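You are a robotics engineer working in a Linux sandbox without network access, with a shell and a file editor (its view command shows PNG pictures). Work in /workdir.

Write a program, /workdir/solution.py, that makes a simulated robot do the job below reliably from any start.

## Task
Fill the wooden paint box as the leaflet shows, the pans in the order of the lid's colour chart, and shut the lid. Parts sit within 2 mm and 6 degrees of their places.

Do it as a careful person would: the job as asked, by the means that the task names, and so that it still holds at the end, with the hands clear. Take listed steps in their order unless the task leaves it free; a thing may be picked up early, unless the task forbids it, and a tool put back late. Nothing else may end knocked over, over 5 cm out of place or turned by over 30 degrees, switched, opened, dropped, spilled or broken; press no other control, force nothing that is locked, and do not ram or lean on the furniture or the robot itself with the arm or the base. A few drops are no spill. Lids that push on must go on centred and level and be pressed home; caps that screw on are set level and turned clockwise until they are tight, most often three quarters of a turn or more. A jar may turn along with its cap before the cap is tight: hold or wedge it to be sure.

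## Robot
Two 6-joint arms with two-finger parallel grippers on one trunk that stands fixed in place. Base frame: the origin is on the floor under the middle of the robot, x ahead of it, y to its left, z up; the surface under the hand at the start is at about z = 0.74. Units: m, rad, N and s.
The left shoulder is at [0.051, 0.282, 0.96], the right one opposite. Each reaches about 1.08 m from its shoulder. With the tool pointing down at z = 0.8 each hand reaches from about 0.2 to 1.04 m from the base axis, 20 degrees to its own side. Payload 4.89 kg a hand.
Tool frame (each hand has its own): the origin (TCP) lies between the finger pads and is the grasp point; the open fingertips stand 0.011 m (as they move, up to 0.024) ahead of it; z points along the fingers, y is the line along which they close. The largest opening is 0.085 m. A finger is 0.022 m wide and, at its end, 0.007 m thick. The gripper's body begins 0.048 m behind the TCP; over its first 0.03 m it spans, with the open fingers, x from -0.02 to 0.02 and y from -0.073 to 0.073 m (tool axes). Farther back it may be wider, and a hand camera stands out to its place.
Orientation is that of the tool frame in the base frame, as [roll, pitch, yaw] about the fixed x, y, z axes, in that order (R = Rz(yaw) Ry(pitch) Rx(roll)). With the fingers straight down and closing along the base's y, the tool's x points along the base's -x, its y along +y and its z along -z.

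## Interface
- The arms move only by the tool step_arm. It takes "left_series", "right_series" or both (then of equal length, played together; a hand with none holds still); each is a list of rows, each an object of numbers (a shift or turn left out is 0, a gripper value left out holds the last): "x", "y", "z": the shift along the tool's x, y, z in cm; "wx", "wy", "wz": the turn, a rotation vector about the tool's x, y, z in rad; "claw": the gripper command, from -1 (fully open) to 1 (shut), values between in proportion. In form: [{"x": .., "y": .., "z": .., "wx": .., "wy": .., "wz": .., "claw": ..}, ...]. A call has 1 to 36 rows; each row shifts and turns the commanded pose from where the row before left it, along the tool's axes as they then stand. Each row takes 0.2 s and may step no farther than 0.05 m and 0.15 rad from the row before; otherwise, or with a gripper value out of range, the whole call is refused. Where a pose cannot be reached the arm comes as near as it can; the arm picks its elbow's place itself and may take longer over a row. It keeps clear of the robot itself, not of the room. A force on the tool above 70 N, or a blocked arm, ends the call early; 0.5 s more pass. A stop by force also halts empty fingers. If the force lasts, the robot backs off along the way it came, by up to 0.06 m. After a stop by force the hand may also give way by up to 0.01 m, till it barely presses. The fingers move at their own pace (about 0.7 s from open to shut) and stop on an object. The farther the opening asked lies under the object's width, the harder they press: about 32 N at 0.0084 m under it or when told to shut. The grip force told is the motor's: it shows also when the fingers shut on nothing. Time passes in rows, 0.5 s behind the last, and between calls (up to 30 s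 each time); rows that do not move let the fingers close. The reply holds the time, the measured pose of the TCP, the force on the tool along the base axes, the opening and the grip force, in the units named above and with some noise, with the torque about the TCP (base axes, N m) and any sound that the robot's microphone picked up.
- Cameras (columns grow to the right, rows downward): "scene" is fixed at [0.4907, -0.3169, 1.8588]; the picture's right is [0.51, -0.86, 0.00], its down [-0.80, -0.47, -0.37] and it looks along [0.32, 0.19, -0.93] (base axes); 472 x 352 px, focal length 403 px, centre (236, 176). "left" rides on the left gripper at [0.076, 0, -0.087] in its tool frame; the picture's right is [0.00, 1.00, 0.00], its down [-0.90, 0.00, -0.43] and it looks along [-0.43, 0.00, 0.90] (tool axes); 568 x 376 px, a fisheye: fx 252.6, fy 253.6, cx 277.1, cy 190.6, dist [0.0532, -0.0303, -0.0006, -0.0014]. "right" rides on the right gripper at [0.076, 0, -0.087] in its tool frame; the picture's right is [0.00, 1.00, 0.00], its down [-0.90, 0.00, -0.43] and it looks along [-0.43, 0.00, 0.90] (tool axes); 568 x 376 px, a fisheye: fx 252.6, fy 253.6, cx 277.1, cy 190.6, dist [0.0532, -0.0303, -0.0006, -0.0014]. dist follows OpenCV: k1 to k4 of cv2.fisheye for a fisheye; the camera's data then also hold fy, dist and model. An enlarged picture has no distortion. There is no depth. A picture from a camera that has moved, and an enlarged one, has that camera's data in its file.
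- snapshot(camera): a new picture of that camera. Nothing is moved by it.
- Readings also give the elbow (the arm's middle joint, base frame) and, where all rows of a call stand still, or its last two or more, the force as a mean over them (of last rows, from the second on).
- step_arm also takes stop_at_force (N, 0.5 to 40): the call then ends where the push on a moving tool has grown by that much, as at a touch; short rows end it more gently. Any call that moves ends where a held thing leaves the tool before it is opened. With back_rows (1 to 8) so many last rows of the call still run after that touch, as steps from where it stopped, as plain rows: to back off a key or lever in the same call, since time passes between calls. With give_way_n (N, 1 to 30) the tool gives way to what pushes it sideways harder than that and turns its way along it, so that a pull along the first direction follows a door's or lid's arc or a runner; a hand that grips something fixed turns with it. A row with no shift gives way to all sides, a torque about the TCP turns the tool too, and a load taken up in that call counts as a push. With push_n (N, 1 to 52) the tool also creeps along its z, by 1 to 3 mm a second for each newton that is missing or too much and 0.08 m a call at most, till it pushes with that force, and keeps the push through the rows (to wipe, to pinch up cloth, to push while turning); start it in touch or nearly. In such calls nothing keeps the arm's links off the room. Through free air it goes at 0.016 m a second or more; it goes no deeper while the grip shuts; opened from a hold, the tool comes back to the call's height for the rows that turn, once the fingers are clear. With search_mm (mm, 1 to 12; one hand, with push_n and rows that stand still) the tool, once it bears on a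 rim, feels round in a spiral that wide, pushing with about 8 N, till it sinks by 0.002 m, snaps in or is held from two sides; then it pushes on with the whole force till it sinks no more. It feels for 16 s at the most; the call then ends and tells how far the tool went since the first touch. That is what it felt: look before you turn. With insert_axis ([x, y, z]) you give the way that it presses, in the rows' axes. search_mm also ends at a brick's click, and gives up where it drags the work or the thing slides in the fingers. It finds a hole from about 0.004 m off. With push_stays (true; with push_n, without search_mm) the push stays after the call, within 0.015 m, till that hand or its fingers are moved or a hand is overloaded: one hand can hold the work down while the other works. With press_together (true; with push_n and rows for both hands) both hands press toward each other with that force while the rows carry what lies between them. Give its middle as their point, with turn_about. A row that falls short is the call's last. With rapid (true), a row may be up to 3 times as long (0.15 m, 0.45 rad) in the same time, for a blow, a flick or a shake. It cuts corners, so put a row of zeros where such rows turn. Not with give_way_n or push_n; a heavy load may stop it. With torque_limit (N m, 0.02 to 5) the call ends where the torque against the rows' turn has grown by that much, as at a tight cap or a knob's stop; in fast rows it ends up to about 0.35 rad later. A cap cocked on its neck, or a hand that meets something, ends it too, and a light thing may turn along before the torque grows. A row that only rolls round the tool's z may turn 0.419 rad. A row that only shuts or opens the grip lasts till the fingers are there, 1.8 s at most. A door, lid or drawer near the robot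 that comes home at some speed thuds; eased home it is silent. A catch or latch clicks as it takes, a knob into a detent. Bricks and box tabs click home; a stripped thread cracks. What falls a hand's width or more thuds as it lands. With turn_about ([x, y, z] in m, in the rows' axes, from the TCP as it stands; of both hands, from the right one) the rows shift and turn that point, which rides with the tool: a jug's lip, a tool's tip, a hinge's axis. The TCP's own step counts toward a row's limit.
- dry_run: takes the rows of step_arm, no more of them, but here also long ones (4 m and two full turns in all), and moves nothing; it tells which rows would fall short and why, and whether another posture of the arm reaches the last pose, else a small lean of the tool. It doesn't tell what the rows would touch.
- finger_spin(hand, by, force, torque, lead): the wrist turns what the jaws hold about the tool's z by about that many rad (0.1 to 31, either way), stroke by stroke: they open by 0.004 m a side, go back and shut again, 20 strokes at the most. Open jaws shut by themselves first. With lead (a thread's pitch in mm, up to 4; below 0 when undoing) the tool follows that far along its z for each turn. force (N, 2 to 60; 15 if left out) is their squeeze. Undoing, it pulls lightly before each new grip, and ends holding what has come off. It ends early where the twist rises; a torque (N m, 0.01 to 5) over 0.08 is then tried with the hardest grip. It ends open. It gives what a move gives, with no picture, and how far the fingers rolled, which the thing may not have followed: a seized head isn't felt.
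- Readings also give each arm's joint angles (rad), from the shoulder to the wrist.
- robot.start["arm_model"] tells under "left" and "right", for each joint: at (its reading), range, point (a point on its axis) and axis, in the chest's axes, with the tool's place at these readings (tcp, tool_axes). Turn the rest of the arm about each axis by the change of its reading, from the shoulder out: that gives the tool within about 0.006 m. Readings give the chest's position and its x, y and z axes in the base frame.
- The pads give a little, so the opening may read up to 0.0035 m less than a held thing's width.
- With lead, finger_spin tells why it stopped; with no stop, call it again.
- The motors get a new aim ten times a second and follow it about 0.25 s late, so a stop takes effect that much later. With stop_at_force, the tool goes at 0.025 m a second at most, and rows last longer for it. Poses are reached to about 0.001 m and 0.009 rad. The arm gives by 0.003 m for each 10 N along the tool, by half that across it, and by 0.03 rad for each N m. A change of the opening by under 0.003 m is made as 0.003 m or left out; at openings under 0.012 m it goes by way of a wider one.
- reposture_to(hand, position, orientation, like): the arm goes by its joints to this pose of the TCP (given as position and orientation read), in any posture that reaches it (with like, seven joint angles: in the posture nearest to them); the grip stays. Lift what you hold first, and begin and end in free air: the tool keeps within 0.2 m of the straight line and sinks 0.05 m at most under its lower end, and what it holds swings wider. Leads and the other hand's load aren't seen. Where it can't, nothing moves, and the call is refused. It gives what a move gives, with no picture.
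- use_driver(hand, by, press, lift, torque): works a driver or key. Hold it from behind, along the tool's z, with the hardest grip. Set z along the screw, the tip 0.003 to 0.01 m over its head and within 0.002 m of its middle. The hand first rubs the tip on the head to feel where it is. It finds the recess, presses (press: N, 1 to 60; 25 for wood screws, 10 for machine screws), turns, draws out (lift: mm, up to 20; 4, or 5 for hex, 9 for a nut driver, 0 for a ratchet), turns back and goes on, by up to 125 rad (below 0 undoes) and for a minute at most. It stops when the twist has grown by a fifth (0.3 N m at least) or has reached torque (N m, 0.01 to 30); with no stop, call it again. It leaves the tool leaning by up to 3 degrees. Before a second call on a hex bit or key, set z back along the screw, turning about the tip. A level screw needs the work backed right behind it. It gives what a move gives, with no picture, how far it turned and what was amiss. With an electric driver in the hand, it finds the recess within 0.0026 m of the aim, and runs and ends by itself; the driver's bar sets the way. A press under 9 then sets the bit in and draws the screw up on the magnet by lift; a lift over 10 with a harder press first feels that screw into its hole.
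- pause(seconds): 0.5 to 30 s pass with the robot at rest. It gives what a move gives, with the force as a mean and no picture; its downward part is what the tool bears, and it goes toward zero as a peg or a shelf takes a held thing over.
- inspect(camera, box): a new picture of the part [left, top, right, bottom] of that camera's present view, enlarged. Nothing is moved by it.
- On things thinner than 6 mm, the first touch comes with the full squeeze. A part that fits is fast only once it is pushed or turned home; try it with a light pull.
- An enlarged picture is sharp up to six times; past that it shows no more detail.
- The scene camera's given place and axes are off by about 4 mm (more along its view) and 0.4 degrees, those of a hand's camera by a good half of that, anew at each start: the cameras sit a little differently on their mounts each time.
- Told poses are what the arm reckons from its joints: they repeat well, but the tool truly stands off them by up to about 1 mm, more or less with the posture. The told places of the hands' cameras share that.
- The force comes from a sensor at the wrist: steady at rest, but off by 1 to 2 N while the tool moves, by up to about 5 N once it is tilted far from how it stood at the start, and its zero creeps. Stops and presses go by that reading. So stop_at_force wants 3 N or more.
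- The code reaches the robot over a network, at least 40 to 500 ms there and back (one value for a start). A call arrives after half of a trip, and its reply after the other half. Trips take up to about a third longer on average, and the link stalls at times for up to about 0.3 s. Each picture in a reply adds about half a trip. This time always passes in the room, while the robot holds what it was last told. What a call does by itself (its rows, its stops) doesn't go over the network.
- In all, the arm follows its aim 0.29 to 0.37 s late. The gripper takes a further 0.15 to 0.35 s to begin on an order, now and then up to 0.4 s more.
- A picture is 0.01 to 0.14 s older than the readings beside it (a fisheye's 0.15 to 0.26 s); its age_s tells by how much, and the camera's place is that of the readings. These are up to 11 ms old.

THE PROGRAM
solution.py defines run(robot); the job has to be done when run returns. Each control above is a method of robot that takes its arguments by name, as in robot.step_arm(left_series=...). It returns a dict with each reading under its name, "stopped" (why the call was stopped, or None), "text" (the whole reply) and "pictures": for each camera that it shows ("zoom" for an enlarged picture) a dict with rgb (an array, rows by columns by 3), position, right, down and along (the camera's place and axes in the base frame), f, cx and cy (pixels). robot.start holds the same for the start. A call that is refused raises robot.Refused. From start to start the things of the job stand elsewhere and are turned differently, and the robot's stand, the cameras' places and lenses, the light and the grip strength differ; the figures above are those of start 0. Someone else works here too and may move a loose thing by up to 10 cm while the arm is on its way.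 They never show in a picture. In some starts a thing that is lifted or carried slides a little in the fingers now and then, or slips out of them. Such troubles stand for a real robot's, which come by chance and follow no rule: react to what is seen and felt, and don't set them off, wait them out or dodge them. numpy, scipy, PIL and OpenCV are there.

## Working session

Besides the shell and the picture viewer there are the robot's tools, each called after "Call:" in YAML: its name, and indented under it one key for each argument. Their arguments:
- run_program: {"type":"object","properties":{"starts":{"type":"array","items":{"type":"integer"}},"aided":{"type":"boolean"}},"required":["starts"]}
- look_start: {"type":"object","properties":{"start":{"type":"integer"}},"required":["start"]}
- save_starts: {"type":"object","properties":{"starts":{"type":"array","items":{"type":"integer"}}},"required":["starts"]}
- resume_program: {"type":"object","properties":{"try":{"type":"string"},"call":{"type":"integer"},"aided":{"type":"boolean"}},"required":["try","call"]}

Start 0 reads:
t: 0.0
left_position: [0.5658, 0.2532, 1.0036]
left_orientation: [-3.141, 0.0, -3.141]
left_contact_force: [0.0, 0.0, 0.0]
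left_wrist_torque: [0.0, 0.0, 0.0]
left_width: 0.085
left_grasp_force: 0.2
left_joint angles: [0.065, 0.113, 0.0, 1.813, 1.927, 1.571, 0.065]
left_elbow: [0.107, 0.4099, 1.3821]
right_position: [0.5868, -0.2354, 1.0378]
right_orientation: [3.141, 0.002, -3.136]
right_contact_force: [0.0, 0.0, 0.0]
right_wrist_torque: [0.0, 0.0, 0.0]
right_width: 0.085
right_grasp_force: 0.0
right_joint angles: [0.094, 0.148, 0.0, 1.684, 1.833, 1.571, 0.089]
right_elbow: [0.1221, -0.4071, 1.38]
chest position: [-0.0, 0.0001, 0.9602]
chest axes: [[1.0, 0.0, 0.0], [0.0, 1.0, 0.0], [0.0, 0.0, 1.0]]
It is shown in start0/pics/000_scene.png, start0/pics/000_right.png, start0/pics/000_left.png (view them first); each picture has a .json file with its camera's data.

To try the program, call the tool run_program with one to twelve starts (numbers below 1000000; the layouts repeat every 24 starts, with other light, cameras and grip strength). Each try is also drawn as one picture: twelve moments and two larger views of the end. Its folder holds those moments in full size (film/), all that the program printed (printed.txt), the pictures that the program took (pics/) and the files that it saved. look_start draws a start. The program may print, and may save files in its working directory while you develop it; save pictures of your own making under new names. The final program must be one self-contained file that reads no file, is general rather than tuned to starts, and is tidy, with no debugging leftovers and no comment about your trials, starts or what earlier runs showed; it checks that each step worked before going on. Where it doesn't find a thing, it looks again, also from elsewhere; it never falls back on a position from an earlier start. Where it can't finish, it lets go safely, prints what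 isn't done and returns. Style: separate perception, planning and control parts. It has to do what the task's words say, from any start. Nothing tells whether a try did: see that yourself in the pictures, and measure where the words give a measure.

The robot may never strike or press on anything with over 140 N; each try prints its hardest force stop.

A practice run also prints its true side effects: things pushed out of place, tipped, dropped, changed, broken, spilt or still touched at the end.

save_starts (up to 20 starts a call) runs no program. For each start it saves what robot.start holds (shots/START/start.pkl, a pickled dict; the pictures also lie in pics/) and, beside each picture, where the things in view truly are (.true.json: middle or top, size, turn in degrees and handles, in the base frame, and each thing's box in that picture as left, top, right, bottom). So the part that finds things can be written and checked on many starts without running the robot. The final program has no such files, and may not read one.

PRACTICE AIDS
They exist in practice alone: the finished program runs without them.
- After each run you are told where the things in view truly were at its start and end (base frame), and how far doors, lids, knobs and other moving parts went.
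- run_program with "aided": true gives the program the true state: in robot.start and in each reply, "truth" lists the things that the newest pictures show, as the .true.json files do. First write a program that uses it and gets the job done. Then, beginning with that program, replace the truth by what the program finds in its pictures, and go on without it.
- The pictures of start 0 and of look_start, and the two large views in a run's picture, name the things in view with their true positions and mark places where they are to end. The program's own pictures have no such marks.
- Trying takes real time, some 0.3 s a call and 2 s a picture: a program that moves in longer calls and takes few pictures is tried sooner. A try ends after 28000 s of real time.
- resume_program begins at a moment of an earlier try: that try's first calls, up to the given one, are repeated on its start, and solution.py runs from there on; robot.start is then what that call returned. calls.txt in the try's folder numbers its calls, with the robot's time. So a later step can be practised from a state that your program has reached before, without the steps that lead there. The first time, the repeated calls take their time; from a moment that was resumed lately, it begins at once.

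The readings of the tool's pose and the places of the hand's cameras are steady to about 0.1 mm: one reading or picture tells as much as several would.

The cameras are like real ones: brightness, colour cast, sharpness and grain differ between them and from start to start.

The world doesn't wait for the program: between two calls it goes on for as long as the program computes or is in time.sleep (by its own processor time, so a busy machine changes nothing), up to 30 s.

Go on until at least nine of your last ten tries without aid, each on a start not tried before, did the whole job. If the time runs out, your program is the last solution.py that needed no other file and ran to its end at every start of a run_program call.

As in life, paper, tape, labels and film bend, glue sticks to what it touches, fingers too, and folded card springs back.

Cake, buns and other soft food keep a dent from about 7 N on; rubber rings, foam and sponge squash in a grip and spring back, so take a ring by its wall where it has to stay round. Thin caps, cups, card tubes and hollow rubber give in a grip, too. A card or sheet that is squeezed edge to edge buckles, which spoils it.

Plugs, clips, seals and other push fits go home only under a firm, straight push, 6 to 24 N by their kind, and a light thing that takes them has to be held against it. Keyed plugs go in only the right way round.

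```bash
cd /workdir; ls -laR . | head -50; for f in start0/pics/*.json; do echo $f; cat $f; echo; done; nproc; python3 -c "import cv2,scipy,numpy;print(cv2.__version__,scipy.__version__,numpy.__version__)"
```

```text
.:
total 16
drwxr-xr-x  4 agent agent 4096 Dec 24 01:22 .
drwxr-xr-x 22 root  root  4096 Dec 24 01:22 ..
drwxr-xr-x  2 agent agent 4096 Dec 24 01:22 pics
drwxr-xr-x  3 agent agent 4096 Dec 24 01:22 start0

./pics:
total 8
drwxr-xr-x 2 agent agent 4096 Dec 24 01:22 .
drwxr-xr-x 4 agent agent 4096 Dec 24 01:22 ..

./start0:
total 12
drwxr-xr-x 3 agent agent 4096 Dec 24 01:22 .
drwxr-xr-x 4 agent agent 4096 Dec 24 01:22 ..
drwxr-xr-x 2 agent agent 4096 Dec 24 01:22 pics

./start0/pics:
total 828
drwxr-xr-x 2 agent agent   4096 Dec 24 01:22 .
drwxr-xr-x 3 agent agent   4096 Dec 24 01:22 ..
-rw-r--r-- 1 agent agent    273 Jan  1  1970 000_left.json
-rw-r--r-- 1 agent agent 267601 Jan  1  1970 000_left.png
-rw-r--r-- 1 agent agent    274 Jan  1  1970 000_right.json
-rw-r--r-- 1 agent agent 258243 Jan  1  1970 000_right.png
-rw-r--r-- 1 agent agent    199 Jan  1  1970 000_scene.json
-rw-r--r-- 1 agent agent 293921 Jan  1  1970 000_scene.png
start0/pics/000_left.json
{"position": [0.4904, 0.2536, 1.0905], "right": [-0.0011, 1.0, 0.0005], "down": [0.9022, 0.0008, 0.4313], "along": [0.4313, 0.0009, -0.9022], "f": 252.6, "cx": 277.1, "cy": 190.6, "fy": 253.6, "dist": [0.0532, -0.0303, -0.0006, -0.0014], "model": "fisheye", "age_s": 0.227}
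start0/pics/000_right.json
{"position": [0.5112, -0.2363, 1.1229], "right": [-0.0056, 1.0, 0.0016], "down": [0.9014, 0.0043, 0.4329], "along": [0.4328, 0.0038, -0.9014], "f": 252.6, "cx": 277.1, "cy": 190.6, "fy": 253.6, "dist": [0.0532, -0.0303, -0.0006, -0.0014], "model": "fisheye", "age_s": 0.238}
start0/pics/000_scene.json
{"position": [0.4907, -0.3169, 1.8588], "right": [0.5099, -0.8602, 0.0], "down": [-0.7998, -0.4741, -0.3682], "along": [0.3167, 0.1877, -0.9298], "f": 402.9, "cx": 236.0, "cy": 176.0, "age_s": 0.026}
2
4.12.0 1.16.1 2.3.5
```

View /workdir/start0/pics/000_scene.png

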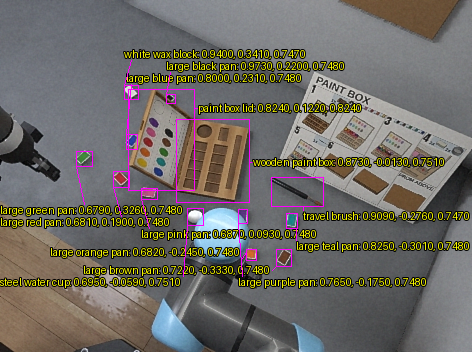

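View /workdir/start0/pics/000_right.png

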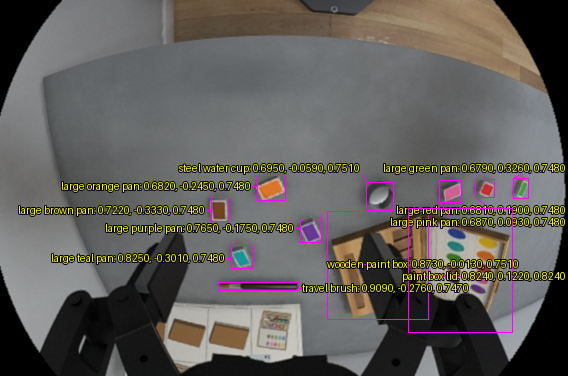

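View /workdir/start0/pics/000_left.png

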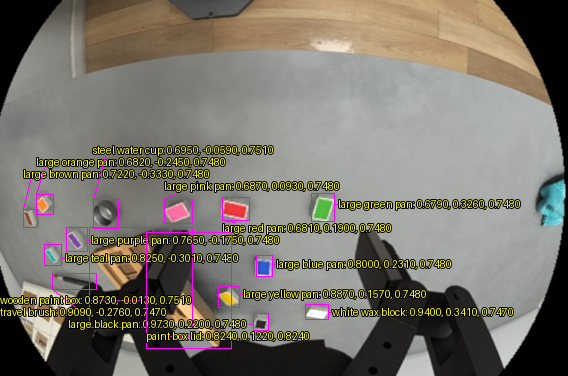

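Call:
save_starts:
  starts: [0,1,2,3,4,5,6,7,8,9,10,11,12,13,14,15]

```text
shots/0: start.pkl, pics/000_scene.true.json, pics/000_right.true.json, pics/000_left.true.json
shots/1: start.pkl, pics/000_scene.true.json, pics/000_right.true.json, pics/000_left.true.json
shots/2: start.pkl, pics/000_scene.true.json, pics/000_right.true.json, pics/000_left.true.json
shots/3: start.pkl, pics/000_scene.true.json, pics/000_right.true.json, pics/000_left.true.json
shots/4: start.pkl, pics/000_scene.true.json, pics/000_right.true.json, pics/000_left.true.json
shots/5: start.pkl, pics/000_scene.true.json, pics/000_right.true.json, pics/000_left.true.json
shots/6: start.pkl, pics/000_scene.true.json, pics/000_right.true.json, pics/000_left.true.json
shots/7: start.pkl, pics/000_scene.true.json, pics/000_right.true.json, pics/000_left.true.json
shots/8: start.pkl, pics/000_scene.true.json, pics/000_right.true.json, pics/000_left.true.json
shots/9: start.pkl, pics/000_scene.true.json, pics/000_right.true.json, pics/000_left.true.json
shots/10: start.pkl, pics/000_scene.true.json, pics/000_right.true.json, pics/000_left.true.json
shots/11: start.pkl, pics/000_scene.true.json, pics/000_right.true.json, pics/000_left.true.json
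shots/12: start.pkl, pics/000_scene.true.json, pics/000_right.true.json, pics/000_left.true.json
shots/13: start.pkl, pics/000_scene.true.json, pics/000_right.true.json, pics/000_left.true.json
shots/14: start.pkl, pics/000_scene.true.json, pics/000_right.true.json, pics/000_left.true.json
shots/15: start.pkl, pics/000_scene.true.json, pics/000_right.true.json, pics/000_left.true.json
```

Call:
save_starts:
  starts: [16,17,18,19,20,21,22,23]

```text
shots/16: start.pkl, pics/000_scene.true.json, pics/000_right.true.json, pics/000_left.true.json
shots/17: start.pkl, pics/000_scene.true.json, pics/000_right.true.json, pics/000_left.true.json
shots/18: start.pkl, pics/000_scene.true.json, pics/000_right.true.json, pics/000_left.true.json
shots/19: start.pkl, pics/000_scene.true.json, pics/000_right.true.json, pics/000_left.true.json
shots/20: start.pkl, pics/000_scene.true.json, pics/000_right.true.json, pics/000_left.true.json
shots/21: start.pkl, pics/000_scene.true.json, pics/000_right.true.json, pics/000_left.true.json
shots/22: start.pkl, pics/000_scene.true.json, pics/000_right.true.json, pics/000_left.true.json
shots/23: start.pkl, pics/000_scene.true.json, pics/000_right.true.json, pics/000_left.true.json
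```

```bash
cd /workdir; ls -R shots/0; cat shots/0/pics/000_scene.true.json; python3 -c "
import pickle
s=pickle.load(open('shots/0/start.pkl','rb'))
for k,v in s.items():
    if k=='pictures':
        for c,p in v.items():
            print(c,{a:(b if a!='rgb' else b.shape) for a,b in p.items()})
    else: print(k,repr(v))
"
```

```text
shots/0:
pics
start.pkl

shots/0/pics:
000_left.json
000_left.png
000_left.true.json
000_right.json
000_right.png
000_right.true.json
000_scene.json
000_scene.png
000_scene.true.json
{"time_s": 0.0, "things": [{"name": "wooden paint box", "centre": [0.873, -0.013, 0.751], "size": [0.235, 0.17, 0.022], "yaw": 20.0, "tilt": 0, "foot_top_z": [0.74, 0.762], "box": [176, 119, 249, 202]}, {"name": "large green pan", "centre": [0.679, 0.326, 0.748], "size": [0.026, 0.038, 0.016], "yaw": 79.0, "tilt": 0, "foot_top_z": [0.74, 0.756], "box": [76, 151, 92, 166]}, {"name": "large red pan", "centre": [0.681, 0.19, 0.748], "size": [0.026, 0.038, 0.016], "yaw": -14.0, "tilt": 0, "foot_top_z": [0.74, 0.756], "box": [113, 171, 129, 187]}, {"name": "large blue pan", "centre": [0.8, 0.231, 0.748], "size": [0.026, 0.038, 0.016], "yaw": 87.0, "tilt": 0, "foot_top_z": [0.74, 0.756], "box": [126, 134, 137, 149]}, {"name": "large yellow pan", "centre": [0.887, 0.157, 0.748], "size": [0.026, 0.038, 0.016], "yaw": -62.0, "tilt": 0, "foot_top_z": [0.74, 0.756]}, {"name": "large black pan", "centre": [0.973, 0.22, 0.748], "size": [0.026, 0.038, 0.016], "yaw": 80.0, "tilt": 0, "foot_top_z": [0.74, 0.756], "box": [166, 94, 175, 103]}, {"name": "large pink pan", "centre": [0.687, 0.093, 0.748], "size": [0.026, 0.038, 0.016], "yaw": -158.0, "tilt": 0, "foot_top_z": [0.74, 0.756], "box": [141, 188, 157, 199]}, {"name": "large brown pan", "centre": [0.722, -0.333, 0.748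], "size": [0.026, 0.038, 0.016], "yaw": 88.0, "tilt": 0, "foot_top_z": [0.74, 0.756], "box": [276, 249, 291, 266]}, {"name": "large teal pan", "centre": [0.825, -0.301, 0.748], "size": [0.026, 0.038, 0.016], "yaw": 108.0, "tilt": 0, "foot_top_z": [0.74, 0.756], "box": [286, 213, 297, 228]}, {"name": "large orange pan", "centre": [0.682, -0.245, 0.748], "size": [0.026, 0.038, 0.016], "yaw": -155.0, "tilt": 0, "foot_top_z": [0.74, 0.756], "box": [246, 249, 256, 260]}, {"name": "large purple pan", "centre": [0.765, -0.175, 0.748], "size": [0.026, 0.038, 0.016], "yaw": -64.0, "tilt": 0, "foot_top_z": [0.74, 0.756], "box": [238, 209, 247, 223]}, {"name": "steel water cup", "centre": [0.695, -0.059, 0.751], "size": [0.044, 0.044, 0.022], "yaw": -178.0, "tilt": 0, "foot_top_z": [0.74, 0.762], "box": [187, 208, 203, 225]}, {"name": "white wax block", "centre": [0.94, 0.341, 0.747], "size": [0.042, 0.024, 0.014], "yaw": -109.0, "tilt": 0, "foot_top_z": [0.74, 0.754], "box": [124, 85, 138, 99]}, {"name": "travel brush", "centre": [0.909, -0.276, 0.747], "size": [0.014, 0.014, 0.17], "yaw": 153.0, "tilt": 90, "foot_top_z": [0.74, 0.754], "box": [271, 177, 323, 206]}, {"name": "paint box lid", "centre": [0.824, 0.122, 0.824], "handles": [[0.811, 0.158, 0.901]], "moves": "turns", "axis": [-0.94, -0.34, 0.0], "pivot": [0.844, 0.067, 0.762], "now": 125.0, "shut_open": [0.0, 125.0], "box": [128, 89, 194, 190]}]}stopped None
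text 't: 0.0\nleft_position: [0.5658, 0.2532, 1.0036]\nleft_orientation: [-3.141, 0.0, -3.141]\nleft_contact_force: [0.0, 0.0, 0.0]\nleft_wrist_torque: [0.0, 0.0, 0.0]\nleft_width: 0.085\nleft_grasp_force: 0.2\nleft_joint angles: [0.065, 0.113, 0.0, 1.813, 1.927, 1.571, 0.065]\nleft_elbow: [0.107, 0.4099, 1.3821]\nright_position: [0.5868, -0.2354, 1.0378]\nright_orientation: [3.141, 0.002, -3.136]\nright_contact_force: [0.0, 0.0, 0.0]\nright_wrist_torque: [0.0, 0.0, 0.0]\nright_width: 0.085\nright_grasp_force: 0.0\nright_joint angles: [0.094, 0.148, 0.0, 1.684, 1.833, 1.571, 0.089]\nright_elbow: [0.1221, -0.4071, 1.38]\nchest position: [-0.0, 0.0001, 0.9602]\nchest axes: [[1.0, 0.0, 0.0], [0.0, 1.0, 0.0], [0.0, 0.0, 1.0]]'
t 0.0
left_position [0.5658, 0.2532, 1.0036]
left_orientation [-3.141, 0.0, -3.141]
left_contact_force [0.0, 0.0, 0.0]
left_wrist_torque [0.0, 0.0, 0.0]
left_width 0.085
left_grasp_force 0.2
left_joint angles [0.065, 0.113, 0.0, 1.813, 1.927, 1.571, 0.065]
left_elbow [0.107, 0.4099, 1.3821]
right_position [0.5868, -0.2354, 1.0378]
right_orientation [3.141, 0.002, -3.136]
right_contact_force [0.0, 0.0, 0.0]
right_wrist_torque [0.0, 0.0, 0.0]
right_width 0.085
right_grasp_force 0.0
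right_joint angles [0.094, 0.148, 0.0, 1.684, 1.833, 1.571, 0.089]
right_elbow [0.1221, -0.4071, 1.38]
chest position [-0.0, 0.0001, 0.9602]
chest axes [[1.0, 0.0, 0.0], [0.0, 1.0, 0.0], [0.0, 0.0, 1.0]]
scene {'position': array([ 0.4907, -0.3169,  1.8588]), 'right': array([ 0.5099, -0.8602,  0.    ]), 'down': array([-0.7998, -0.4741, -0.3682]), 'along': array([ 0.3167,  0.1877, -0.9298]), 'f': 402.9, 'cx': 236.0, 'cy': 176.0, 'age_s': 0.026, 'rgb': (352, 472, 3)}
right {'position': array([ 0.5112, -0.2363,  1.1229]), 'right': array([-0.0056,  1.    ,  0.0016]), 'down': array([0.9014, 0.0043, 0.4329]), 'along': array([ 0.4328,  0.0038, -0.9014]), 'f': 252.6, 'cx': 277.1, 'cy': 190.6, 'fy': 253.6, 'dist': array([ 0.0532, -0.0303, -0.0006, -0.0014]), 'model': 'fisheye', 'age_s': 0.238, 'rgb': (376, 568, 3)}
left {'position': array([0.4904, 0.2536, 1.0905]), 'right': array([-1.1e-03,  1.0e+00,  5.0e-04]), 'down': array([9.022e-01, 8.000e-04, 4.313e-01]), 'along': array([ 4.313e-01,  9.000e-04, -9.022e-01]), 'f': 252.6, 'cx': 277.1, 'cy': 190.6, 'fy': 253.6, 'dist': array([ 0.0532, -0.0303, -0.0006, -0.0014]), 'model': 'fisheye', 'age_s': 0.227, 'rgb': (376, 568, 3)}
arm_model {'left': {'at': [0.06388, 0.1131, 0.0, 1.81392, 1.92737, 1.57027, 0.06423], 'range': [[-2.96706, 2.96706], [-1.65806, 1.95477], [0.0, 0.0], [0.03491, 2.86234], [-1.15192, 4.76475], [-2.96706, 2.96706], [-3.05433, 3.05433]], 'point': [[0.06, 0.42, 0.0], [0.0512, 0.2823, 0.0], [0.0512, 0.2823, 0.0], [0.1075, 0.4099, 0.4223], [0.4741, 0.3865, 0.2856], [0.466, 0.2598, 0.2856], [0.5658, 0.2533, 0.1856]], 'axis': [[0.0, 0.0, -1.0], [0.0638, 0.998, 0.0], [0.0, 0.0, 0.0], [0.0638, 0.998, 0.0], [-0.0638, -0.998, 0.0], [0.998, -0.0638, 0.0004], [-0.0003, 0.0005, 1.0]], 'slides': [False, False, False, False, False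, False, False], 'tcp': [0.5659, 0.2533, 0.0435], 'tool_axes': [[-1.0, -0.0004, -0.0003], [-0.0004, 1.0, -0.0005], [0.0003, -0.0005, -1.0]]}, 'right': {'at': [0.09442, 0.14748, 0.0, 1.68372, 1.83347, 1.5708, 0.08971], 'range': [[-2.96706, 2.96706], [-1.65806, 1.95477], [0.0, 0.0], [0.03491, 2.86234], [-1.15192, 4.76475], [-2.96706, 2.96706], [-3.05433, 3.05433]], 'point': [[0.06, -0.42, 0.0], [0.047, -0.2826, 0.0], [0.047, -0.2826, 0.0], [0.1215, -0.4071, 0.4204], [0.4986, -0.3714, 0.3194], [0.4867, -0.245, 0.3194], [0.5864, -0.2356, 0.2197]], 'axis': [[0.0, 0.0, 1.0], [-0.0943, 0.9955, 0.0], [0.0, 0.0, 0.0], [-0.0943, 0.9955, 0.0], [0.0943, -0.9955, 0.0], [-0.9955, -0.0943, -0.0022], [0.0022, 0.0002, -1.0]], 'slides': [False, False, False, False, False, False, False], 'tcp': [0.5867, -0.2355, 0.0776], 'tool_axes': [[-1.0, -0.0047, -0.0022], [-0.0047, 1.0, 0.0002], [0.0022, 0.0002, -1.0]]}}
```

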